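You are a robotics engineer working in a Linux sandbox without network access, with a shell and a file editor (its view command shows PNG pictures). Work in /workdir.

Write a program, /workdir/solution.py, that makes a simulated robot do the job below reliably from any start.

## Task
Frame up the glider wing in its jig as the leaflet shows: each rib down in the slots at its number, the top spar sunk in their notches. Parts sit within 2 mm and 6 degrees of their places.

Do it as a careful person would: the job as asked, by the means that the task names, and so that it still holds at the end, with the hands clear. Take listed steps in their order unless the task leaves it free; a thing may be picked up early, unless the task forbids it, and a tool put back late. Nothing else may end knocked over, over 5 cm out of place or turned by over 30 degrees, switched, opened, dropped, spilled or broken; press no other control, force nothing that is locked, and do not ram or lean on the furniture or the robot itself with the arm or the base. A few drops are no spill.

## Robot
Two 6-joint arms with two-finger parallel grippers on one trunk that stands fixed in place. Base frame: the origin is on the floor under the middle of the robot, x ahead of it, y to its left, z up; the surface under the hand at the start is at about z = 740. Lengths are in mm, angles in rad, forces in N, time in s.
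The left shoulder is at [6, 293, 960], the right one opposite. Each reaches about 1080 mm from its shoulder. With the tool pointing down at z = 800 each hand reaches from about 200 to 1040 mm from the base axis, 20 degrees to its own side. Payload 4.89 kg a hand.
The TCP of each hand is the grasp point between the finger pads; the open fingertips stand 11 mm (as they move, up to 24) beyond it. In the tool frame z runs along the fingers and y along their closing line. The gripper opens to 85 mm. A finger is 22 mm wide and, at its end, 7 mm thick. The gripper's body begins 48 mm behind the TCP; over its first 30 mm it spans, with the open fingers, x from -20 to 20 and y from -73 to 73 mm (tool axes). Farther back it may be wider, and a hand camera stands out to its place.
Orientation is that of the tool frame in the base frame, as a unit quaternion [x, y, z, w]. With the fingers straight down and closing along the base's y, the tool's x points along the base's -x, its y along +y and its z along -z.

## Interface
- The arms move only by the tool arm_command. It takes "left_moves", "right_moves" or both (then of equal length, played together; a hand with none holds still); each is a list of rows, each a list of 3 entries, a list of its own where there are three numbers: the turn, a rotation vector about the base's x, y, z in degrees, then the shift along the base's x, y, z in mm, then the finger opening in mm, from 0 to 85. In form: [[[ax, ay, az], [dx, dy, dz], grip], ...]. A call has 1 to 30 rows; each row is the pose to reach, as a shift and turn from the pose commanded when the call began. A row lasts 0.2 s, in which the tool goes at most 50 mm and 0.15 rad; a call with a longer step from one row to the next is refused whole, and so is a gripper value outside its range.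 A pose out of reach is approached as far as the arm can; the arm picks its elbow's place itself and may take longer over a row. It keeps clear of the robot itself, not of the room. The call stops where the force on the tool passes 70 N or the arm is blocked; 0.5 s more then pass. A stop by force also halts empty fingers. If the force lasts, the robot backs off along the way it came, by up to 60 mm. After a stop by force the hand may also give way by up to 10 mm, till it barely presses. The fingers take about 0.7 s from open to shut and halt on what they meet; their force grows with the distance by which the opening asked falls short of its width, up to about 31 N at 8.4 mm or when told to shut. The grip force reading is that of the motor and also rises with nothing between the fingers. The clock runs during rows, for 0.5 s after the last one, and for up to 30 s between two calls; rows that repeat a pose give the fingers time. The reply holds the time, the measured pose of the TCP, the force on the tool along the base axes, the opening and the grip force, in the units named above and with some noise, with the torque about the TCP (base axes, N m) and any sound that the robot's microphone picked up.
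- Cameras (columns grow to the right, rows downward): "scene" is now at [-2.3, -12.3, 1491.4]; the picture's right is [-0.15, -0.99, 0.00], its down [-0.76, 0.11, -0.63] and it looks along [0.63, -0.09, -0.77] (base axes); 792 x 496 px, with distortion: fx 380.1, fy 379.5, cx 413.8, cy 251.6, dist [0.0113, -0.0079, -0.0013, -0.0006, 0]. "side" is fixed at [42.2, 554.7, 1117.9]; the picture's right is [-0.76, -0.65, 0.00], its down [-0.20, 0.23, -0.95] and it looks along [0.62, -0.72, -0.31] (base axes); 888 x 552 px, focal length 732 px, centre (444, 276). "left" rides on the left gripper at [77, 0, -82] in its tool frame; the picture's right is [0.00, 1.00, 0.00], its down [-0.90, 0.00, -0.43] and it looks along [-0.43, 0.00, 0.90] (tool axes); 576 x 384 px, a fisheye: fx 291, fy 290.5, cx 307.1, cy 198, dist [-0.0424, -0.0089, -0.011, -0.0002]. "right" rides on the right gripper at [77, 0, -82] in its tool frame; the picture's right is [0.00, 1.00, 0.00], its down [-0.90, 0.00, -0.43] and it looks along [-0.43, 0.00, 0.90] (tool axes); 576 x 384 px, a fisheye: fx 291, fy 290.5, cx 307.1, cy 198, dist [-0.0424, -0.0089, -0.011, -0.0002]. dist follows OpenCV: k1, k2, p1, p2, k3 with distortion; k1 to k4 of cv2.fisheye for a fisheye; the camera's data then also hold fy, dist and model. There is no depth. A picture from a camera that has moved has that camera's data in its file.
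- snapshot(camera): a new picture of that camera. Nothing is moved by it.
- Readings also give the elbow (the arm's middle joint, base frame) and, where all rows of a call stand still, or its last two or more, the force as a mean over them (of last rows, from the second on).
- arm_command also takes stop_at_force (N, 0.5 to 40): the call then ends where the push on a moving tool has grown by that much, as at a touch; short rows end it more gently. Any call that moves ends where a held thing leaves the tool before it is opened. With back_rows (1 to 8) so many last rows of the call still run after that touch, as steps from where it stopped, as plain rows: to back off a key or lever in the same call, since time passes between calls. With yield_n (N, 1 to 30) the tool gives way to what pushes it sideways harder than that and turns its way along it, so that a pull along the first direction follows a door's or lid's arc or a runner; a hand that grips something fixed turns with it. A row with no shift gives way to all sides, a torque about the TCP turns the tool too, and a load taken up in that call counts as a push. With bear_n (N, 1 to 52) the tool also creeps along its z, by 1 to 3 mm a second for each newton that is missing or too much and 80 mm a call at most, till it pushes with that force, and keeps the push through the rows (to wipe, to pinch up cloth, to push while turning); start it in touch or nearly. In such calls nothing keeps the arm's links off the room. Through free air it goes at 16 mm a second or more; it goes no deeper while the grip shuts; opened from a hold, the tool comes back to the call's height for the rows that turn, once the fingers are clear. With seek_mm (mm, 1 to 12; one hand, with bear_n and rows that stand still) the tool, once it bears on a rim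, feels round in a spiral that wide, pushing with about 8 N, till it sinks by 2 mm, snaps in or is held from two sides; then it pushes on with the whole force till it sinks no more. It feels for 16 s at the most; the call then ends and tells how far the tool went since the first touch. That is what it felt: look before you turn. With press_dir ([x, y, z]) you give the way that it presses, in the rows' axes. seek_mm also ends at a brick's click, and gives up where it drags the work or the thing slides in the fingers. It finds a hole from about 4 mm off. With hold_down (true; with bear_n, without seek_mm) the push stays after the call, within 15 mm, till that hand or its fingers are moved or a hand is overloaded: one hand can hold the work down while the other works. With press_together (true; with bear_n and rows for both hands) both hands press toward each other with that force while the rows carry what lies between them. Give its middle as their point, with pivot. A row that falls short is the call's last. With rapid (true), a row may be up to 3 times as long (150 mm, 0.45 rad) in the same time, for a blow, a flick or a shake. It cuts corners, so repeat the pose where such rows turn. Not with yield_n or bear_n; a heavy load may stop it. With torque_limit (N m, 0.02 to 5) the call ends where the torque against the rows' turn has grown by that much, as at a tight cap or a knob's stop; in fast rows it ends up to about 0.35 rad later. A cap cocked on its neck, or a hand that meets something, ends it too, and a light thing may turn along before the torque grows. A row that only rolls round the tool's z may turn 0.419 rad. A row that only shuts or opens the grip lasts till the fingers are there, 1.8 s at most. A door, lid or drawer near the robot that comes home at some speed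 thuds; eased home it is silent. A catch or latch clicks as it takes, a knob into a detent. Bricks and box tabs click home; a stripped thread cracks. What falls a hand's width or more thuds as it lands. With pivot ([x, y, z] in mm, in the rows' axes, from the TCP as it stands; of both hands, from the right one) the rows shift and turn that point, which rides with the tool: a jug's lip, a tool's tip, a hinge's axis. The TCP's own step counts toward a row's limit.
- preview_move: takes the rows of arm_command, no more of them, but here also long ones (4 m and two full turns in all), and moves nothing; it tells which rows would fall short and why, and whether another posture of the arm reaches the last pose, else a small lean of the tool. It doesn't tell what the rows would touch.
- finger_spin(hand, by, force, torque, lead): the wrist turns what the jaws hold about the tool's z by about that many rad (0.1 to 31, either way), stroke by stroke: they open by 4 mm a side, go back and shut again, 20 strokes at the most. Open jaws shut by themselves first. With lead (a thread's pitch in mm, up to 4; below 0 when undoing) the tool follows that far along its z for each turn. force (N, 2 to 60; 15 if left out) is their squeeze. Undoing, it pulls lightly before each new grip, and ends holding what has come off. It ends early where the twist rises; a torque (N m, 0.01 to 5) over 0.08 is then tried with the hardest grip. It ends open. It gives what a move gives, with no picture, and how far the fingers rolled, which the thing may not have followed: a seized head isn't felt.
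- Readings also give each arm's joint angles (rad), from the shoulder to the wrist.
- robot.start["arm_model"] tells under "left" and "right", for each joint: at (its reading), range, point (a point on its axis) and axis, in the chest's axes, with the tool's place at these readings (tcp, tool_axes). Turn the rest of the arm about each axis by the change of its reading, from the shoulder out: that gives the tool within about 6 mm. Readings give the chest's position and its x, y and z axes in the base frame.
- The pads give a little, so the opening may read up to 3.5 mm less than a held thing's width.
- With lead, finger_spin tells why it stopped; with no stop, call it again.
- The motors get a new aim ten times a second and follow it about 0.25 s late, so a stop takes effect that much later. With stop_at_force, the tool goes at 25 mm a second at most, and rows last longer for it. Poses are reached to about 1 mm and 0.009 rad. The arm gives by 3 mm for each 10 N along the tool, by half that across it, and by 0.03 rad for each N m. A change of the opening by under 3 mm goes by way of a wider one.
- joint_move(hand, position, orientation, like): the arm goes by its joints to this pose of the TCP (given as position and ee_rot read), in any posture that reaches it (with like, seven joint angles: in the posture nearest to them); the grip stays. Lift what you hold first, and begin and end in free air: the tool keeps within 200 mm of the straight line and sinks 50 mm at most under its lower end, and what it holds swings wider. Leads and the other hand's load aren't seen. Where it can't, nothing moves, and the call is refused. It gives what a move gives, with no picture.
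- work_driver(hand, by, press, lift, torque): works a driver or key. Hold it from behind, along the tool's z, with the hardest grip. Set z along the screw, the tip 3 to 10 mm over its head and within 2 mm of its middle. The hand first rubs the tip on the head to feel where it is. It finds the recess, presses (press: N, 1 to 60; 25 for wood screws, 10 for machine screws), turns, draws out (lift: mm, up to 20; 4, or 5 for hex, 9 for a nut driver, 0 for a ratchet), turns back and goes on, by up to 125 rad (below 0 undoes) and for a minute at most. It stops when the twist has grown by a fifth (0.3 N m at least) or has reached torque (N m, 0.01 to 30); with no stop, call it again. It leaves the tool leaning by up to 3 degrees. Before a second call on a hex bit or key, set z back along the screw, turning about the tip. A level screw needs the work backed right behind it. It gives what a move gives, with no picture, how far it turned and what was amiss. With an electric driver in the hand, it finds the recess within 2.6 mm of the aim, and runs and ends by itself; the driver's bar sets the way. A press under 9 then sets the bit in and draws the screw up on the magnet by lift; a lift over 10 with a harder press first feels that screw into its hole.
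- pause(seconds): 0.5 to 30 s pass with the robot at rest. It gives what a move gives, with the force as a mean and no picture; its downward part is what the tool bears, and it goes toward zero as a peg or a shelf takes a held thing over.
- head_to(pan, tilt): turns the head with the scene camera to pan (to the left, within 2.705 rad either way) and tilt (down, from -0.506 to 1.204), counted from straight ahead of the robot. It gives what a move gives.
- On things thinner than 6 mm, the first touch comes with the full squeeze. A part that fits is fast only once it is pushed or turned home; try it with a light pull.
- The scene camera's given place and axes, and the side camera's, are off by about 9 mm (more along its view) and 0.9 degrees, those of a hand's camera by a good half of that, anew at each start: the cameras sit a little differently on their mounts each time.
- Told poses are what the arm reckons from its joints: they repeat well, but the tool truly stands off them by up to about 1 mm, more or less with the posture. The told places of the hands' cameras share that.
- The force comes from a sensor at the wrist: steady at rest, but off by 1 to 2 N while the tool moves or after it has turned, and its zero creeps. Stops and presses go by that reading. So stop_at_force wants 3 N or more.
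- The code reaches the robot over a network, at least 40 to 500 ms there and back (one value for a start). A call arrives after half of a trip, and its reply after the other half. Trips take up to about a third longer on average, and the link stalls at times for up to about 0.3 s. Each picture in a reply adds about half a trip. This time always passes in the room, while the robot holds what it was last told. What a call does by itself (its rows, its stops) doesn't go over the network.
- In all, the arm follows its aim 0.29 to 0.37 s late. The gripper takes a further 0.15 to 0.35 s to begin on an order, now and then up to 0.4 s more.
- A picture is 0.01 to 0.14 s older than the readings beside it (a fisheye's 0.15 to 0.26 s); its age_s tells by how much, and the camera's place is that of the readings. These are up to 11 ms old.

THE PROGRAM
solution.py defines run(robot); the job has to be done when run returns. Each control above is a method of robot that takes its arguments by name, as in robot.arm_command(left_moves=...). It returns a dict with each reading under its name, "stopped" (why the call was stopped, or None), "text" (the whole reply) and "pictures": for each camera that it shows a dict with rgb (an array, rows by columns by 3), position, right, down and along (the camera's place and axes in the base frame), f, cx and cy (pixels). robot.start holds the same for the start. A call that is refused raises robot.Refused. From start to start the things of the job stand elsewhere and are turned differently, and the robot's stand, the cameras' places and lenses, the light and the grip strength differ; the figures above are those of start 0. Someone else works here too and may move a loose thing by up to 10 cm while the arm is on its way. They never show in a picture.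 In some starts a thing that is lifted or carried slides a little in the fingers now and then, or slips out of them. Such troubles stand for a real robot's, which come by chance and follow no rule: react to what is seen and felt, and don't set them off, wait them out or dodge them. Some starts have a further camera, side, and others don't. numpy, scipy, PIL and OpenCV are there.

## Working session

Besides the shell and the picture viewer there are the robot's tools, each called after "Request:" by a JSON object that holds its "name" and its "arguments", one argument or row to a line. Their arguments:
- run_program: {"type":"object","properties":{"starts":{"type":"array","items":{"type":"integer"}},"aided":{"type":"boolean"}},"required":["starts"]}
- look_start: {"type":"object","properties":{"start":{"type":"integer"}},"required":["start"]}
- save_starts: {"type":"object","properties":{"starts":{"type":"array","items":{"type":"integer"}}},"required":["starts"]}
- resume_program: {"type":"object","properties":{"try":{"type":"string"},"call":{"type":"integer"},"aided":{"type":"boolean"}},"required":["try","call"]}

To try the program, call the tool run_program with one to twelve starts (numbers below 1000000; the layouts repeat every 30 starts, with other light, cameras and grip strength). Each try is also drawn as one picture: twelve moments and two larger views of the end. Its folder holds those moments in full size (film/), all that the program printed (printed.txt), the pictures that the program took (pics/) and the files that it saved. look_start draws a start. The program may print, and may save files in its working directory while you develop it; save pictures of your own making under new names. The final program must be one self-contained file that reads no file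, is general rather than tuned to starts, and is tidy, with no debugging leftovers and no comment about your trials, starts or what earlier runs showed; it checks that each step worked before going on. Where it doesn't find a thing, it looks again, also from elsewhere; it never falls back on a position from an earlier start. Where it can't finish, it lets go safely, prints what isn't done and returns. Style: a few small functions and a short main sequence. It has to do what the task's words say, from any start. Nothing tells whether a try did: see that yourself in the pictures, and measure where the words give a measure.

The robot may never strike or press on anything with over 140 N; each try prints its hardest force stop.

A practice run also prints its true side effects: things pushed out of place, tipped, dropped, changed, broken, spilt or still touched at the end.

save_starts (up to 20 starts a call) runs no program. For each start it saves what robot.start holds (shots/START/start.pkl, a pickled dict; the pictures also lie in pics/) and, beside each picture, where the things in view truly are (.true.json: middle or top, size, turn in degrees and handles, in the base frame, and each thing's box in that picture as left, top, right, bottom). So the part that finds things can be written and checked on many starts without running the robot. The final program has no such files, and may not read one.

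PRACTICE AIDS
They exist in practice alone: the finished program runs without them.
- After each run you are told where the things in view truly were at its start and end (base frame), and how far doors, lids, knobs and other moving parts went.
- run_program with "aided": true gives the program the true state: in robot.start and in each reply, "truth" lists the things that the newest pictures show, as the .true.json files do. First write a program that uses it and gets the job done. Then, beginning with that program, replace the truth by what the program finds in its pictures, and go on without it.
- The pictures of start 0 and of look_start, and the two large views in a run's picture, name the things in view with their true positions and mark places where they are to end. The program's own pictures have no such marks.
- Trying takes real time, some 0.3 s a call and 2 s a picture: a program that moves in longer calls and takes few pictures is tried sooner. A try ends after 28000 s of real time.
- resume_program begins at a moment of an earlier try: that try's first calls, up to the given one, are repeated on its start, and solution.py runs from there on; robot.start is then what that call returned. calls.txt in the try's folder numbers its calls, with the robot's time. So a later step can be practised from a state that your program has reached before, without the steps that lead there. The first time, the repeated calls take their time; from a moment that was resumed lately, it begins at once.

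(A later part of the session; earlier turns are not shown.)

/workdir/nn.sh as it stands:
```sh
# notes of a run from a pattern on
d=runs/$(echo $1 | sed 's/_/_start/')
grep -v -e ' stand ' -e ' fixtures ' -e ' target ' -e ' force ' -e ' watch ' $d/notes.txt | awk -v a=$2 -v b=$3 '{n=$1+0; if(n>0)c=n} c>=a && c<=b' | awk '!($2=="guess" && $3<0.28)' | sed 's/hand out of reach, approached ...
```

Request:
{"name": "run_program", "arguments": {
  "starts": [150,151,152,153,154,155,156,157,158,159],
  "aided": true
}}

```text
start 150: the program ran to its end; ended at 1486 s after 563 calls; force stops 0; side effects: none; picture: runs/034_start150/film.png
truly, at the start (base frame, mm): leading edge strip middle [560.0, -84.0, 759.0], turned 173.0 degrees; spruce spar middle [626.0, 143.0, 755.0], turned 0.0 degrees; spruce spar middle [626.0, 171.0, 755.0], turned 0.0 degrees; trailing edge strip middle [626.0, 206.0, 756.0], turned 10.0 degrees; wing rib middle [642.0, -352.0, 755.0], turned 0.0 degrees; wing rib middle [546.0, -352.0, 755.0], turned 0.0 degrees; wing rib middle [706.0, -352.0, 755.0], turned 0.0 degrees; wing rib middle [578.0, -352.0, 755.0], turned 0.0 degrees; wing rib middle [674.0, -352.0, 755.0], turned 0.0 degrees; wing rib middle [610.0, -352.0, 755.0], turned 0.0 degrees; green receiver card middle [656.0, 324.0, 766.0], turned -90.0 degrees; red receiver card middle [656.0, 358.0, 766.0], turned -90.0 degrees; wing leaflet middle [884.0, -116.0, 873.0], turned -96.0 degrees; blue receiver card middle [656.0, 392.0, 766.0], turned -90.0 degrees; timer battery middle [556.0, 395.0, 752.0], turned -86.0 degrees
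truly, at the end (base frame, mm): leading edge strip middle [556.0, -91.0, 767.0], turned -90.0 degrees; spruce spar middle [594.0, -90.0, 778.0], turned 90.0 degrees; spruce spar middle [594.0, -90.0, 763.0], turned -90.0 degrees; trailing edge strip middle [670.0, -91.0, 764.0], turned -90.0 degrees; wing rib middle [623.0, 35.0, 771.0], turned -90.0 degrees; wing rib middle [618.0, -15.0, 771.0], turned -90.0 degrees; wing rib middle [614.0, -65.0, 771.0], turned -90.0 degrees; wing rib middle [609.0, -116.0, 771.0], turned -90.0 degrees; wing rib middle [604.0, -166.0, 771.0], turned -90.0 degrees; wing rib middle [600.0, -216.0, 771.0], turned -90.0 degrees; timer antenna middle [501.0, 485.0, 776.0], turned 90.0 degrees; timer battery middle [556.0, 395.0, 752.0], turned -86.0 degrees; thumb nut middle [501.0, 575.0, 746.0], turned 90.0 degrees; yellow receiver card middle [656.0, 426.0, 766.0], turned -90.0 degrees; blue receiver card middle [656.0, 392.0, 766.0], turned -90.0 degrees; red receiver card middle [656.0, 358.0, 766.0], turned -90.0 degrees
leading edge: it slipped out of the fingers
trailing edge: it slipped out of the fingers
rib 1: it slipped out of the fingers
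rib 6: it slipped out of the fingers
rib 6: it slipped out of the fingers
top spar: it slipped out of the fingers
cpu 500 calls 564 pics 222

start 151: the program ran to its end; ended at 1475 s after 622 calls; force stops 0; side effects: none; picture: runs/034_start151/film.png
truly, at the start (base frame, mm): leading edge strip middle [688.0, 46.0, 759.0], turned 177.0 degrees; spruce spar middle [676.0, 93.0, 755.0], turned 0.0 degrees; spruce spar middle [676.0, 121.0, 755.0], turned 0.0 degrees; trailing edge strip middle [676.0, 156.0, 756.0], turned 10.0 degrees; wing rib middle [692.0, -402.0, 755.0], turned 0.0 degrees; wing rib middle [596.0, -402.0, 755.0], turned 0.0 degrees; wing rib middle [756.0, -402.0, 755.0], turned 0.0 degrees; wing rib middle [628.0, -402.0, 755.0], turned 0.0 degrees; wing rib middle [724.0, -402.0, 755.0], turned 0.0 degrees; wing rib middle [660.0, -402.0, 755.0], turned 0.0 degrees; green receiver card middle [706.0, 274.0, 766.0], turned -90.0 degrees; red receiver card middle [706.0, 308.0, 766.0], turned -90.0 degrees; timer battery middle [606.0, 345.0, 752.0], turned -86.0 degrees; blue receiver card middle [706.0, 342.0, 766.0], turned -90.0 degrees; timer antenna middle [551.0, 435.0, 776.0], turned 90.0 degrees; yellow receiver card middle [706.0, 376.0, 766.0], turned -90.0 degrees
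truly, at the end (base frame, mm): leading edge strip middle [606.0, -139.0, 767.0], turned -90.0 degrees; spruce spar middle [645.0, -140.0, 778.0], turned 90.0 degrees; spruce spar middle [644.0, -140.0, 763.0], turned 90.0 degrees; trailing edge strip middle [720.0, -140.0, 764.0], turned -90.0 degrees; wing rib middle [674.0, -15.0, 771.0], turned -90.0 degrees; wing rib middle [669.0, -65.0, 771.0], turned -90.0 degrees; wing rib middle [664.0, -115.0, 771.0], turned -90.0 degrees; wing rib middle [660.0, -165.0, 771.0], turned -90.0 degrees; wing rib middle [655.0, -215.0, 771.0], turned -90.0 degrees; wing rib middle [651.0, -265.0, 771.0], turned -90.0 degrees; timer antenna middle [551.0, 435.0, 776.0], turned 90.0 degrees; thumb nut middle [551.0, 525.0, 746.0], turned 90.0 degrees; timer battery middle [606.0, 345.0, 752.0], turned -86.0 degrees; lap timer base middle [666.0, 530.0, 779.0], turned -90.0 degrees; yellow receiver card middle [706.0, 376.0, 766.0], turned -90.0 degrees; blue receiver card middle [706.0, 342.0, 766.0], turned -90.0 degrees
bottom spar: it slipped out of the fingers
rib 2: it slipped out of the fingers
rib 3: it slipped out of the fingers
rib 4: it slipped out of the fingers
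rib 6: it slipped out of the fingers
top spar: it slipped out of the fingers
cpu 405 calls 623 pics 239

start 152: the program ran to its end; ended at 1018 s after 316 calls; force stops 0; side effects: none; picture: runs/034_start152/film.png
truly, at the start (base frame, mm): leading edge strip middle [588.0, 86.0, 759.0], turned -179.0 degrees; spruce spar middle [608.0, 114.0, 755.0], turned 0.0 degrees; spruce spar middle [627.0, 168.0, 755.0], turned 3.0 degrees; trailing edge strip middle [626.0, 206.0, 756.0], turned 10.0 degrees; wing rib middle [642.0, -352.0, 755.0], turned 0.0 degrees; wing rib middle [546.0, -352.0, 755.0], turned 0.0 degrees; wing rib middle [706.0, -352.0, 755.0], turned 0.0 degrees; wing rib middle [578.0, -352.0, 755.0], turned 0.0 degrees; wing rib middle [674.0, -352.0, 755.0], turned 0.0 degrees; wing rib middle [610.0, -352.0, 755.0], turned 0.0 degrees; green receiver card middle [656.0, 324.0, 766.0], turned -90.0 degrees; red receiver card middle [656.0, 358.0, 766.0], turned -90.0 degrees; blue receiver card middle [656.0, 392.0, 766.0], turned -90.0 degrees; timer battery middle [556.0, 395.0, 752.0], turned -86.0 degrees; wing leaflet middle [908.0, -37.0, 873.0], turned -91.0 degrees; yellow receiver card middle [656.0, 426.0, 766.0], turned -90.0 degrees
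truly, at the end (base frame, mm): leading edge strip middle [495.0, -129.0, 744.0], turned -90.0 degrees; spruce spar middle [608.0, 115.0, 755.0], turned 0.0 degrees; spruce spar middle [627.0, 168.0, 755.0], turned 3.0 degrees; trailing edge strip middle [626.0, 206.0, 756.0], turned 10.0 degrees; wing rib middle [642.0, -352.0, 755.0], turned 0.0 degrees; wing rib middle [546.0, -352.0, 755.0], turned 0.0 degrees; wing rib middle [706.0, -352.0, 755.0], turned 0.0 degrees; wing rib middle [578.0, -352.0, 755.0], turned 0.0 degrees; wing rib middle [674.0, -352.0, 755.0], turned 0.0 degrees; wing rib middle [610.0, -352.0, 755.0], turned 0.0 degrees; timer antenna middle [501.0, 485.0, 776.0], turned 90.0 degrees; timer battery middle [556.0, 395.0, 752.0], turned -86.0 degrees; thumb nut middle [501.0, 575.0, 746.0], turned 90.0 degrees; yellow receiver card middle [656.0, 426.0, 766.0], turned -90.0 degrees; blue receiver card middle [656.0, 392.0, 766.0], turned -90.0 degrees; red receiver card middle [656.0, 358.0, 766.0], turned -90.0 degrees
leading edge: it slipped out of the fingers
Stopped: the leading edge could not be fitted. Not in place: leading edge, bottom spar, trailing edge, rib 1, rib 2, rib 3, rib 4, rib 5, rib 6, top spar.
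cpu 613 calls 317 pics 93

start 153: the program ran to its end; ended at 1230 s after 509 calls; force stops 0; side effects: none; picture: runs/034_start153/film.png
truly, at the start (base frame, mm): leading edge strip middle [626.0, 109.0, 759.0], turned 0.0 degrees; spruce spar middle [626.0, 143.0, 755.0], turned 0.0 degrees; spruce spar middle [626.0, 171.0, 755.0], turned 0.0 degrees; trailing edge strip middle [626.0, 206.0, 756.0], turned 10.0 degrees; wing rib middle [642.0, -352.0, 755.0], turned 0.0 degrees; wing rib middle [546.0, -352.0, 755.0], turned 0.0 degrees; wing rib middle [706.0, -352.0, 755.0], turned 0.0 degrees; wing rib middle [578.0, -352.0, 755.0], turned 0.0 degrees; wing rib middle [674.0, -352.0, 755.0], turned 0.0 degrees; wing rib middle [610.0, -352.0, 755.0], turned 0.0 degrees; green receiver card middle [656.0, 324.0, 766.0], turned -90.0 degrees; red receiver card middle [656.0, 358.0, 766.0], turned -90.0 degrees; wing leaflet middle [873.0, -169.0, 873.0], turned -92.0 degrees; blue receiver card middle [656.0, 392.0, 766.0], turned -90.0 degrees; timer battery middle [556.0, 395.0, 752.0], turned -86.0 degrees
truly, at the end (base frame, mm): leading edge strip middle [556.0, -90.0, 767.0], turned -90.0 degrees; spruce spar middle [594.0, -90.0, 778.0], turned -90.0 degrees; spruce spar middle [594.0, -90.0, 763.0], turned 90.0 degrees; trailing edge strip middle [670.0, -90.0, 764.0], turned -90.0 degrees; wing rib middle [622.0, 35.0, 771.0], turned -90.0 degrees; wing rib middle [618.0, -15.0, 771.0], turned -90.0 degrees; wing rib middle [614.0, -65.0, 771.0], turned -90.0 degrees; wing rib middle [609.0, -115.0, 771.0], turned -90.0 degrees; wing rib middle [605.0, -165.0, 771.0], turned -90.0 degrees; wing rib middle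 [601.0, -215.0, 771.0], turned -90.0 degrees; timer antenna middle [501.0, 485.0, 776.0], turned 90.0 degrees; timer battery middle [556.0, 395.0, 752.0], turned -86.0 degrees; thumb nut middle [501.0, 575.0, 746.0], turned 90.0 degrees; yellow receiver card middle [656.0, 426.0, 766.0], turned -90.0 degrees; blue receiver card middle [656.0, 392.0, 766.0], turned -90.0 degrees; red receiver card middle [656.0, 358.0, 766.0], turned -90.0 degrees
bottom spar: it slipped out of the fingers
trailing edge: it slipped out of the fingers
rib 2: it slipped out of the fingers
rib 5: it slipped out of the fingers
rib 6: it slipped out of the fingers
cpu 372 calls 510 pics 208

start 154: the program ran to its end; ended at 1461 s after 592 calls; force stops 0; side effects: none; picture: runs/034_start154/film.png
truly, at the start (base frame, mm): leading edge strip middle [626.0, 109.0, 759.0], turned 0.0 degrees; spruce spar middle [626.0, 143.0, 755.0], turned 0.0 degrees; spruce spar middle [626.0, 171.0, 755.0], turned 0.0 degrees; trailing edge strip middle [626.0, 206.0, 756.0], turned 10.0 degrees; wing rib middle [642.0, -352.0, 755.0], turned 0.0 degrees; wing rib middle [546.0, -352.0, 755.0], turned 0.0 degrees; wing rib middle [706.0, -352.0, 755.0], turned 0.0 degrees; wing rib middle [578.0, -352.0, 755.0], turned 0.0 degrees; wing rib middle [674.0, -352.0, 755.0], turned 0.0 degrees; wing rib middle [610.0, -352.0, 755.0], turned 0.0 degrees; green receiver card middle [656.0, 324.0, 766.0], turned -90.0 degrees; red receiver card middle [656.0, 358.0, 766.0], turned -90.0 degrees; blue receiver card middle [656.0, 392.0, 766.0], turned -90.0 degrees; timer battery middle [556.0, 395.0, 752.0], turned -86.0 degrees
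truly, at the end (base frame, mm): leading edge strip middle [556.0, -90.0, 767.0], turned -90.0 degrees; spruce spar middle [595.0, -90.0, 778.0], turned 90.0 degrees; spruce spar middle [594.0, -90.0, 763.0], turned 90.0 degrees; trailing edge strip middle [670.0, -90.0, 764.0], turned -90.0 degrees; wing rib middle [623.0, 35.0, 771.0], turned -90.0 degrees; wing rib middle [619.0, -15.0, 771.0], turned -90.0 degrees; wing rib middle [614.0, -65.0, 771.0], turned -90.0 degrees; wing rib middle [610.0, -115.0, 771.0], turned -90.0 degrees; wing rib middle [605.0, -165.0, 771.0], turned -90.0 degrees; wing rib middle [601.0, -215.0, 771.0], turned -90.0 degrees; timer antenna middle [501.0, 485.0, 776.0], turned 90.0 degrees; timer battery middle [556.0, 395.0, 752.0], turned -86.0 degrees; thumb nut middle [501.0, 575.0, 746.0], turned 90.0 degrees; yellow receiver card middle [656.0, 426.0, 766.0], turned -90.0 degrees; blue receiver card middle [656.0, 392.0, 766.0], turned -90.0 degrees; red receiver card middle [656.0, 358.0, 766.0], turned -90.0 degrees
leading edge: it slipped out of the fingers
bottom spar: it slipped out of the fingers
rib 4: it slipped out of the fingers
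rib 5: it slipped out of the fingers
top spar: it slipped out of the fingers
cpu 584 calls 593 pics 235

start 155: the program ran to its end; ended at 1132 s after 496 calls; force stops 0; side effects: none; picture: runs/034_start155/film.png
truly, at the start (base frame, mm): leading edge strip middle [620.0, 37.0, 759.0], turned 168.0 degrees; spruce spar middle [624.0, 92.0, 755.0], turned 0.0 degrees; spruce spar middle [626.0, 121.0, 755.0], turned 0.0 degrees; trailing edge strip middle [626.0, 156.0, 756.0], turned 10.0 degrees; wing rib middle [642.0, -402.0, 755.0], turned 0.0 degrees; wing rib middle [546.0, -402.0, 755.0], turned 0.0 degrees; wing rib middle [706.0, -402.0, 755.0], turned 0.0 degrees; wing rib middle [578.0, -402.0, 755.0], turned 0.0 degrees; wing rib middle [674.0, -402.0, 755.0], turned 0.0 degrees; wing rib middle [610.0, -402.0, 755.0], turned 0.0 degrees; green receiver card middle [656.0, 274.0, 766.0], turned -90.0 degrees; red receiver card middle [656.0, 308.0, 766.0], turned -90.0 degrees; blue receiver card middle [656.0, 342.0, 766.0], turned -90.0 degrees; timer battery middle [556.0, 345.0, 752.0], turned -86.0 degrees; wing leaflet middle [883.0, -142.0, 873.0], turned -92.0 degrees; yellow receiver card middle [656.0, 376.0, 766.0], turned -90.0 degrees
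truly, at the end (base frame, mm): leading edge strip middle [556.0, -140.0, 767.0], turned -90.0 degrees; spruce spar middle [594.0, -140.0, 778.0], turned 90.0 degrees; spruce spar middle [594.0, -140.0, 763.0], turned 90.0 degrees; trailing edge strip middle [670.0, -140.0, 764.0], turned -90.0 degrees; wing rib middle [623.0, -15.0, 771.0], turned -90.0 degrees; wing rib middle [618.0, -65.0, 771.0], turned -90.0 degrees; wing rib middle [614.0, -115.0, 771.0], turned -90.0 degrees; wing rib middle [610.0, -165.0, 771.0], turned -90.0 degrees; wing rib middle [605.0, -215.0, 771.0], turned -90.0 degrees; wing rib middle [600.0, -265.0, 771.0], turned -90.0 degrees; timer antenna middle [501.0, 435.0, 776.0], turned 90.0 degrees; thumb nut middle [501.0, 525.0, 746.0], turned 90.0 degrees; timer battery middle [556.0, 345.0, 752.0], turned -86.0 degrees; yellow receiver card middle [656.0, 376.0, 766.0], turned -90.0 degrees; lap timer base middle [616.0, 530.0, 779.0], turned -90.0 degrees; blue receiver card middle [656.0, 342.0, 766.0], turned -90.0 degrees
bottom spar: it slipped out of the fingers
rib 1: it slipped out of the fingers
rib 4: it slipped out of the fingers
rib 5: it slipped out of the fingers
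top spar: it slipped out of the fingers
cpu 325 calls 497 pics 197

start 156: the program ran to its end; ended at 1564 s after 582 calls; force stops 0; side effects: none; picture: runs/034_start156/film.png
truly, at the start (base frame, mm): leading edge strip middle [626.0, 109.0, 759.0], turned 0.0 degrees; spruce spar middle [626.0, 143.0, 755.0], turned 0.0 degrees; spruce spar middle [626.0, 171.0, 755.0], turned 0.0 degrees; trailing edge strip middle [626.0, 206.0, 756.0], turned 10.0 degrees; wing rib middle [642.0, -352.0, 755.0], turned 0.0 degrees; wing rib middle [546.0, -352.0, 755.0], turned 0.0 degrees; wing rib middle [706.0, -352.0, 755.0], turned 0.0 degrees; wing rib middle [578.0, -352.0, 755.0], turned 0.0 degrees; wing rib middle [674.0, -352.0, 755.0], turned 0.0 degrees; wing rib middle [610.0, -352.0, 755.0], turned 0.0 degrees; green receiver card middle [656.0, 324.0, 766.0], turned -90.0 degrees; wing leaflet middle [872.0, -214.0, 873.0], turned -95.0 degrees; red receiver card middle [656.0, 358.0, 766.0], turned -90.0 degrees; blue receiver card middle [656.0, 392.0, 766.0], turned -90.0 degrees; timer battery middle [556.0, 395.0, 752.0], turned -86.0 degrees; yellow receiver card middle [656.0, 426.0, 766.0], turned -90.0 degrees
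truly, at the end (base frame, mm): leading edge strip middle [556.0, -91.0, 767.0], turned -90.0 degrees; spruce spar middle [594.0, -90.0, 778.0], turned 90.0 degrees; spruce spar middle [594.0, -90.0, 763.0], turned 90.0 degrees; trailing edge strip middle [669.0, -91.0, 764.0], turned -90.0 degrees; wing rib middle [623.0, 34.0, 771.0], turned -90.0 degrees; wing rib middle [618.0, -16.0, 771.0], turned -90.0 degrees; wing rib middle [614.0, -66.0, 771.0], turned -90.0 degrees; wing rib middle [609.0, -116.0, 771.0], turned -90.0 degrees; wing rib middle [604.0, -166.0, 771.0], turned -90.0 degrees; wing rib middle [600.0, -216.0, 771.0], turned -90.0 degrees; timer antenna middle [501.0, 485.0, 776.0], turned 90.0 degrees; timer battery middle [556.0, 395.0, 752.0], turned -86.0 degrees; thumb nut middle [501.0, 575.0, 746.0], turned 90.0 degrees; yellow receiver card middle [656.0, 426.0, 766.0], turned -90.0 degrees; blue receiver card middle [656.0, 392.0, 766.0], turned -90.0 degrees; red receiver card middle [656.0, 358.0, 766.0], turned -90.0 degrees
leading edge: it slipped out of the fingers
bottom spar: it slipped out of the fingers
rib 1: it slipped out of the fingers
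rib 6: it slipped out of the fingers
top spar: it slipped out of the fingers
top spar: the right hand does not get there
top spar: the right hand does not get there
top spar: the right hand does not get there
top spar: the right hand does not get there
top spar: the right hand does not get there
top spar: the right hand does not get there
top spar: the right hand does not get there
top spar: the right hand does not get there
top spar: the right hand does not get there
cpu 414 calls 583 pics 233

start 157: the program ran to its end; ended at 1218 s after 531 calls; force stops 0; side effects: none; picture: runs/034_start157/film.png
truly, at the start (base frame, mm): leading edge strip middle [562.0, 86.0, 758.0], turned 176.0 degrees; spruce spar middle [606.0, 123.0, 755.0], turned 0.0 degrees; spruce spar middle [626.0, 171.0, 755.0], turned 0.0 degrees; trailing edge strip middle [627.0, 203.0, 756.0], turned 6.0 degrees; wing rib middle [642.0, -352.0, 755.0], turned 0.0 degrees; wing rib middle [546.0, -352.0, 755.0], turned 0.0 degrees; wing rib middle [706.0, -352.0, 755.0], turned 0.0 degrees; wing rib middle [578.0, -352.0, 755.0], turned 0.0 degrees; wing rib middle [674.0, -352.0, 755.0], turned 0.0 degrees; wing rib middle [610.0, -352.0, 755.0], turned 0.0 degrees; green receiver card middle [656.0, 324.0, 766.0], turned -90.0 degrees; red receiver card middle [656.0, 358.0, 766.0], turned -90.0 degrees; blue receiver card middle [656.0, 392.0, 766.0], turned -90.0 degrees; timer battery middle [556.0, 395.0, 752.0], turned -86.0 degrees; yellow receiver card middle [656.0, 426.0, 766.0], turned -90.0 degrees; wing leaflet middle [878.0, -214.0, 873.0], turned -90.0 degrees
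truly, at the end (base frame, mm): leading edge strip middle [556.0, -90.0, 767.0], turned -90.0 degrees; spruce spar middle [594.0, -90.0, 778.0], turned 90.0 degrees; spruce spar middle [594.0, -90.0, 763.0], turned 90.0 degrees; trailing edge strip middle [670.0, -89.0, 764.0], turned -90.0 degrees; wing rib middle [623.0, 35.0, 771.0], turned -90.0 degrees; wing rib middle [618.0, -15.0, 771.0], turned -90.0 degrees; wing rib middle [614.0, -65.0, 771.0], turned -90.0 degrees; wing rib middle [610.0, -115.0, 771.0], turned -90.0 degrees; wing rib middle [605.0, -165.0, 771.0], turned -90.0 degrees; wing rib middle [601.0, -215.0, 771.0], turned -89.0 degrees; timer antenna middle [501.0, 485.0, 776.0], turned 90.0 degrees; timer battery middle [556.0, 395.0, 752.0], turned -86.0 degrees; thumb nut middle [501.0, 575.0, 746.0], turned 90.0 degrees; yellow receiver card middle [656.0, 426.0, 766.0], turned -90.0 degrees; blue receiver card middle [656.0, 392.0, 766.0], turned -90.0 degrees; red receiver card middle [656.0, 358.0, 766.0], turned -90.0 degrees
bottom spar: it slipped out of the fingers
rib 4: it slipped out of the fingers
rib 5: it slipped out of the fingers
rib 5: the fingers did not get hold of it
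rib 6: it slipped out of the fingers
top spar: it slipped out of the fingers
cpu 337 calls 532 pics 217

start 158: the program ran to its end; ended at 1267 s after 503 calls; force stops 0; side effects: none; picture: runs/034_start158/film.png
truly, at the start (base frame, mm): leading edge strip middle [463.0, -153.0, 754.0], turned 131.0 degrees; spruce spar middle [608.0, 128.0, 755.0], turned -3.0 degrees; spruce spar middle [626.0, 171.0, 755.0], turned 0.0 degrees; trailing edge strip middle [628.0, 206.0, 756.0], turned 10.0 degrees; wing rib middle [642.0, -352.0, 755.0], turned 0.0 degrees; wing rib middle [546.0, -352.0, 755.0], turned 0.0 degrees; wing rib middle [706.0, -352.0, 755.0], turned 0.0 degrees; wing rib middle [578.0, -352.0, 755.0], turned 0.0 degrees; wing rib middle [674.0, -352.0, 755.0], turned 0.0 degrees; wing rib middle [610.0, -352.0, 755.0], turned 0.0 degrees; wing leaflet middle [844.0, -173.0, 873.0], turned -94.0 degrees; green receiver card middle [656.0, 324.0, 766.0], turned -90.0 degrees
truly, at the end (base frame, mm): leading edge strip middle [556.0, -90.0, 767.0], turned -90.0 degrees; spruce spar middle [594.0, -89.0, 763.0], turned -90.0 degrees; spruce spar middle [626.0, 171.0, 755.0], turned 0.0 degrees; trailing edge strip middle [670.0, -90.0, 764.0], turned -90.0 degrees; wing rib middle [623.0, 35.0, 771.0], turned -90.0 degrees; wing rib middle [618.0, -15.0, 771.0], turned -90.0 degrees; wing rib middle [614.0, -65.0, 771.0], turned -90.0 degrees; wing rib middle [609.0, -115.0, 771.0], turned -90.0 degrees; wing rib middle [605.0, -165.0, 771.0], turned -90.0 degrees; wing rib middle [601.0, -215.0, 771.0], turned -90.0 degrees; timer antenna middle [501.0, 485.0, 776.0], turned 90.0 degrees; timer battery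 middle [556.0, 395.0, 752.0], turned -86.0 degrees; thumb nut middle [501.0, 575.0, 746.0], turned 90.0 degrees; yellow receiver card middle [656.0, 426.0, 766.0], turned -90.0 degrees; blue receiver card middle [656.0, 392.0, 766.0], turned -90.0 degrees; red receiver card middle [656.0, 358.0, 766.0], turned -90.0 degrees
leading edge: it slipped out of the fingers
bottom spar: it slipped out of the fingers
trailing edge: it slipped out of the fingers
rib 2: it slipped out of the fingers
rib 6: it slipped out of the fingers
rib 6: it is not to be seen
Stopped: the rib 6 could not be fitted. Not in place: rib 6, top spar.
cpu 504 calls 504 pics 210

start 159: the program ran to its end; ended at 1213 s after 525 calls; force stops 0; side effects: none; picture: runs/034_start159/film.png
truly, at the start (base frame, mm): leading edge strip middle [626.0, 109.0, 759.0], turned 0.0 degrees; spruce spar middle [626.0, 143.0, 755.0], turned 0.0 degrees; spruce spar middle [626.0, 171.0, 755.0], turned 0.0 degrees; trailing edge strip middle [626.0, 206.0, 756.0], turned 10.0 degrees; wing rib middle [642.0, -352.0, 755.0], turned 0.0 degrees; wing rib middle [546.0, -352.0, 755.0], turned 0.0 degrees; wing rib middle [706.0, -352.0, 755.0], turned 0.0 degrees; wing rib middle [578.0, -352.0, 755.0], turned 0.0 degrees; wing rib middle [674.0, -352.0, 755.0], turned 0.0 degrees; wing rib middle [610.0, -352.0, 755.0], turned 0.0 degrees; green receiver card middle [656.0, 324.0, 766.0], turned -90.0 degrees; red receiver card middle [656.0, 358.0, 766.0], turned -90.0 degrees; blue receiver card middle [656.0, 392.0, 766.0], turned -90.0 degrees; timer battery middle [556.0, 395.0, 752.0], turned -86.0 degrees; yellow receiver card middle [656.0, 426.0, 766.0], turned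 -90.0 degrees; wing leaflet middle [833.0, -184.0, 873.0], turned -89.0 degrees
truly, at the end (base frame, mm): leading edge strip middle [556.0, -90.0, 767.0], turned -90.0 degrees; spruce spar middle [594.0, -90.0, 778.0], turned 90.0 degrees; spruce spar middle [594.0, -90.0, 763.0], turned 90.0 degrees; trailing edge strip middle [670.0, -90.0, 764.0], turned -90.0 degrees; wing rib middle [623.0, 35.0, 771.0], turned -90.0 degrees; wing rib middle [619.0, -15.0, 771.0], turned -90.0 degrees; wing rib middle [614.0, -65.0, 771.0], turned -90.0 degrees; wing rib middle [610.0, -115.0, 771.0], turned -90.0 degrees; wing rib middle [605.0, -165.0, 771.0], turned -90.0 degrees; wing rib middle [601.0, -214.0, 771.0], turned -90.0 degrees; timer antenna middle [501.0, 485.0, 776.0], turned 90.0 degrees; timer battery middle [556.0, 395.0, 752.0], turned -86.0 degrees; thumb nut middle [501.0, 575.0, 746.0], turned 90.0 degrees; yellow receiver card middle [656.0, 426.0, 766.0], turned -90.0 degrees; blue receiver card middle [656.0, 392.0, 766.0], turned -90.0 degrees; red receiver card middle [656.0, 358.0, 766.0], turned -90.0 degrees
bottom spar: it slipped out of the fingers
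rib 1: it slipped out of the fingers
rib 4: it slipped out of the fingers
rib 6: it slipped out of the fingers
rib 6: it slipped out of the fingers
top spar: it slipped out of the fingers
cpu 373 calls 526 pics 225
```

```bash
cd /workdir; sh nn.sh 034_152 45 150 | grep -v guess | cut -c1-140 | head -24; echo; sh nn.sh 034_156 470 560 | grep -v guess | cut -c1-160|head -20; echo; sh nn.sh 034_158 400 510 | cut -c1-140| head -50
```

```text
45 confirm leading edge 0.82 @[588.3 87.1 759.9] h-179 r0 err[0.3 1.1 0.9] y-179 t0
47 pick right 0.78 grip [0.0 0.0 24.9 0.0 -0.0 180.0] 13.10 25 @[588.4 87.2 759.9] h-179 r0 err[0.4 1.2 0.9] y-179 t0
50 width 12.90 [0.1 0.1 -3.7 -0.0 0.1 -0.0]
54 DROP leading edge [556.9 -88.8 811.5]
>> leading edge: it slipped out of the fingers
74 confirm leading edge 0.82 @[492.8 -88.2 744.6] h-91 r153 err[-0.2 0.8 0.6] y-91 t153
77 pick right 0.86 grip [0.0 10.0 -10.2 -156.0 -0.0 0.0] 13.10 25 @[492.9 -88.4 744.6] h-91 r153 err[-0.1 0.6 0.6] y-91 t153
  [79] stopped in row 7 (right hand): touch
81 width 15.00 [1.3 0.2 0.8 0.0 -0.3 -0.3]
91 confirm leading edge 0.82 @[485.0 -129.2 745.0] h-90 r136 err[0.0 0.8 1.0] y-90 t137
  [93] stopped in row 7 (right hand): touch
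94 drag [0.0 -6.1 33.9 19.6 19.6 -88.4] [-0.3 -0.3 -1.2 -0.1 0.1 -0.2] [0.2 -0.4 2.4]
  [95] stopped in row 5 (right hand): touch
95 dragged [-11.7 0.2 -1.1 -0.1 0.1 -0.2] [-0.3 0.0 -0.1]
100 confirm leading edge 0.08 @[455.3 -125.9 747.0] h90 r-0 err[-19.7 4.1 3.0] y-90 t153
118 confirm leading edge 0.85 @[475.2 -128.6 745.1] h-90 r152 err[0.2 1.4 1.1] y-90 t153
121 pick right 0.88 grip [0.0 10.0 -10.2 -156.0 -0.0 0.0] 13.10 25 @[475.4 -128.7 744.8] h-90 r152 err[0.4 1.3 0.8] y-90 t153
  [123] stopped in row 7 (right hand): touch
125 width 14.30 [1.8 0.7 1.4 0.0 -0.2 0.0]
135 confirm leading edge 0.73 @[485.8 -129.6 745.0] h-90 r135 err[-0.2 1.4 1.0] y-90 t137
  [137] stopped in row 7 (right hand): touch
138 drag [-0.0 -6.2 33.9 19.6 19.6 -88.4] [-0.3 0.0 -1.1 -0.2 -0.1 -0.2] [0.5 -0.3 2.8]
  [139] stopped in row 7 (right hand): touch
139 dragged [-19.0 0.0 0.6 -0.2 -0.6 -0.2] [0.0 0.2 0.1]

471 confirm top spar 0.78 @[626.6 142.5 756.3] h-0 r0 err[0.6 -0.5 1.3] y0 t0
473 pick right 0.78 grip [0.0 0.0 21.9 0.0 -0.0 0.0] 6.00 18 @[626.6 142.7 756.3] h-0 r-0 err[0.6 -0.3 1.3] y0 t0
476 width 6.10 [0.3 -0.3 -0.8 -0.1 0.2 0.1]
479 DROP top spar [605.6 -12.6 870.0]
>> top spar: it slipped out of the fingers
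496 confirm top spar 0.68 @[631.6 -13.6 781.1] h134 r45 err[0.6 -0.6 1.1] y-46 t101
>> top spar: the right hand does not get there
502 confirm top spar 0.72 @[631.5 -13.6 781.2] h134 r45 err[0.5 -0.6 1.2] y-46 t101
>> top spar: the right hand does not get there
508 confirm top spar 0.73 @[631.4 -13.7 781.1] h134 r45 err[0.4 -0.7 1.1] y-46 t101
>> top spar: the right hand does not get there
514 confirm top spar 0.71 @[631.5 -13.7 781.0] h134 r44 err[0.5 -0.7 1.0] y-46 t101
>> top spar: the right hand does not get there
520 confirm top spar 0.72 @[631.7 -13.8 781.2] h134 r44 err[0.7 -0.8 1.2] y-46 t101
>> top spar: the right hand does not get there
526 confirm top spar 0.70 @[631.8 -13.8 781.2] h134 r44 err[0.8 -0.8 1.2] y-46 t101
>> top spar: the right hand does not get there
532 confirm top spar 0.72 @[631.6 -13.8 781.0] h134 r44 err[0.6 -0.8 1.0] y-46 t101
>> top spar: the right hand does not get there
538 confirm top spar 0.71 @[631.5 -13.8 780.9] h134 r44 err[0.5 -0.8 0.9] y-46 t101

406 seated 0.55 [-0.4 0.2 0.1 -0.0 -0.1 -0.1] [0.4 0.2 0.2] @[604.9 -164.9 772.2] h-0 r-0 err[-0.1 0.1 1.2] y-90 t0
410 confirm rib 6 0.75 @[610.7 -352.1 756.1] h90 r-0 err[0.7 -0.1 1.1] y0 t0
412 pick right 0.60 grip [6.1 0.0 32.8 0.0 -0.0 0.0] 3.00 15 @[611.3 -352.1 756.1] h90 r-0 err[1.3 -0.1 1.1] y0 t0
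415 width 2.80 [-0.3 -0.3 -0.4 -0.1 -0.0 -0.2]
419 DROP rib 6 [601.0 -214.5 840.1]
>> rib 6: it slipped out of the fingers
433 guess 0.52 @[578.7 -352.2 757.0] h-90 r0 err[-22.3 -137.2 -14.0] y-90 t0
433 guess 0.41 @[708.9 204.5 763.5] h-87 r8 err[107.9 419.5 -7.5] y-90 t0
438 confirm rib 6 0.00 @[575.7 -348.2 748.1] h-90 r-35 err[-25.3 -133.2 -22.9] y-90 t0
442 confirm rib 6 0.05 @[710.1 206.2 755.5] h95 r37 err[109.1 421.2 -15.5] y-90 t0
446 confirm rib 6 0.22 @[594.4 -210.9 780.8] h172 r45 err[-6.6 4.1 9.8] y-90 t0
450 confirm rib 6 0.20 @[543.6 183.5 757.5] h101 r-92 err[-57.4 398.5 -13.5] y-90 t0
450 guess 0.52 @[578.7 -352.2 757.0] h-90 r0 err[-22.3 -137.2 -14.0] y-90 t0
450 guess 0.30 @[544.7 184.8 770.0] h89 r13 err[-56.3 399.8 -1.0] y-90 t0
454 confirm rib 6 0.00 @[575.8 -347.4 748.4] h-89 r-36 err[-25.2 -132.4 -22.6] y-90 t0
458 confirm rib 6 0.20 @[546.2 185.5 767.6] h92 r11 err[-54.8 400.5 -3.4] y-90 t0
462 confirm rib 6 0.09 @[710.7 -189.6 765.4] h90 r1 err[109.7 25.4 -5.6] y-90 t0
475 guess 0.35 @[545.5 -352.7 756.0] h90 r-0 err[-55.5 -137.7 -15.0] y-90 t0
480 confirm rib 6 -0.12 @[542.8 -362.1 749.7] h88 r-0 err[-58.2 -147.1 -21.3] y-90 t0
493 guess 0.46 @[641.9 -351.7 757.0] h-90 r0 err[40.9 -136.7 -14.0] y-90 t0
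498 confirm rib 6 0.10 @[635.8 -347.7 747.0] h90 r51 err[34.8 -132.7 -24.0] y-90 t0
502 confirm rib 6 0.22 @[544.8 -357.9 765.7] h90 r-3 err[-56.2 -142.9 -5.3] y-90 t0
>> rib 6: it is not to be seen
>> Stopped: the rib 6 could not be fitted. Not in place: rib 6, top spar.
>> cpu 504 calls 504 pics 210
```

```bash
cd /workdir && grep -A3 "^496 confirm" runs/034_start156/notes.txt | cut -c1-260; sh nn.sh 034_156 545 570 | grep -v guess | cut -c1-160; grep -B12 "cannot be passed" runs/027_start144/notes.txt | cut -c1-200; cat ik.py | head -30; grep -l preview_move runs/*/calls.txt | head -3
```

```text
496 confirm top spar 0.68 @[631.6 -13.6 781.1] h134 r45 err[0.6 -0.6 1.1] y-46 t101
>> top spar: the right hand does not get there
502 confirm top spar 0.72 @[631.5 -13.6 781.2] h134 r45 err[0.5 -0.6 1.2] y-46 t101
>> top spar: the right hand does not get there
550 confirm top spar 0.69 @[631.9 -13.4 780.8] h134 r1 err[0.9 -0.4 0.8] y-46 t101
553 pick right 0.62 grip [40.0 0.0 24.9 0.0 -0.0 0.0] 6.00 18 @[631.2 -14.0 780.8] h134 r0 err[0.2 -1.0 0.8] y-46 t101
556 width 6.10 [-0.5 -0.1 -3.3 -0.3 0.0 0.1]
66 guess 0.13 @[592.3 -341.5 768.7] h80 r-90 err[-12.7 -201.5 0.7] y-90 t32
66 guess 0.06 @[619.3 -136.3 767.1] h90 r-90 err[14.3 3.7 -0.9] y-90 t32
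71 confirm leading edge 0.52 @[606.8 -139.5 763.9] h90 r154 err[1.8 0.5 -4.1] y-90 t32
75 confirm leading edge 0.55 @[607.0 -139.4 764.1] h90 r154 err[2.0 0.6 -3.9] y-90 t32
79 confirm leading edge 0.20 @[600.9 -46.1 768.3] h95 r-140 err[-4.1 93.9 0.3] y-90 t32
82 pick left 0.38 grip [-50.0 5.1 -9.3 -168.0 -0.0 0.0] 13.10 25 @[607.2 -139.5 764.2] h90 r154 err[2.2 0.5 -3.8] y-90 t32
  [84] stopped in row 7 (left hand): touch
86 width 13.60 [0.6 0.1 -1.6 -0.3 -0.0 -0.0]
89 present 180.00 [0.2 -0.0 -0.2 0.3 0.0 0.2] [-0.3 0.5 0.0 1.4 0.4 1.1 -1.6]
94 offered 0.59 [0.3 5.3 -1.7 75.2 -0.4 0.1] @[515.4 234.7 1088.0] h-45 r165 err[-0.6 -0.3 1.0] y135 t118
97 present -104.79 [-0.1 0.2 -0.8 -0.4 -0.5 -0.2] [0.3 0.4 0.0 1.4 1.3 0.8 2.4]
101 offered 0.43 [-5.2 4.5 9.2 49.6 0.2 -0.4] @[460.0 14.3 1035.6] h134 r-3 err[-1.0 -5.7 5.6] y-45 t24
>> leading edge: it cannot be passed to the other hand
from rp import *
M=pickle.load(open('shots/0/start.pkl','rb'))['arm_model']
def fk(side,q):
    m=M[side]; T=np.eye(4)
    for a,p,ax,x in zip(m['at'],m['point'],m['axis'],q):
        T=T@shift(*p)@turn(*np.array(ax)*np.degrees(x-a))@shift(*-np.array(p))
    t=shift(*m['tcp']); t[:3,:3]=np.array(m['tool_axes']).T
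    return shift(z=960)@T@t
def track(side,q,poses):
    Q=[];E=[]
    for p in poses:
        r=least_squares(lambda x: np.r_[offset(fk(side,x),p)*[1,1,1,4,4,4],0.1*(x-q)],q); q=r.x; Q.append(q);E.append(norm(r.fun))
    return np.array(Q),max(E)
def park(side):
    base=np.add((0,0,960),M[side]['point'][0]); s=np.sign(base[1])
    p=shift(*base+(300,0,60))@turn(z=-30*s)@turn(y=-25)@DOWN; q=np.array(M[side]['at'])
    return p,track(side,q,path(fk(side,q),p))[0][-1]
def rep(n,Q,e): print(n,'q2',Q[:,1].min().round(2),'q3',Q[:,3].min().round(2),Q[:,3].max().round(2),'q4',Q[:,4].min().round(2),Q[:,4].max().round(2),'q5',Q[:,5].min().round(2),Q[:,5].max().round(2),'q6',Q[:,6].min().round(2),Q[:,6].max().round(2),'e',round(e,1))
if __name__=='__main__':
  for x,y,z,h in ((580,-20,1020,-45),(540,220,1100,-45),(540,250,1100,-55),(540,200,1100,-55)):
    print(x,y,z,h)
    for roll in (180,):
      frame=shift(x,y,z)@turn(z=h)@turn(x=roll/2)
      for end in (0,180):
        p,q=park('right'); W=[p]+[frame@shift(0,s,135)@turn(z=end)@DOWN for s in (-45,45)]
        for tw in (0,-15,15): W+=[frame@turn(x=tw)@shift(z=k)@turn(z=end)@DOWN for k in (65,20,100)]
        W+=[shift(650,-90,1100)@turn(z=-90)@DOWN]
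        rep(f' R end{end} yaw{yaw_and_lean(W[1])[0]:.0f}',*track('right',q,sum((path(a,b) for a,b in zip(W,W[1:])),[])))
        p,q=park('left'); W=[p,shift(630,50,840)@turn(z=-50)@DOWN]
        for al in (-50,50): W+=[frame@turn(x=-roll)@shift(al,0,k)@turn(z=end)@DOWN for k in (20,120)]
runs/011_start4/calls.txt
```

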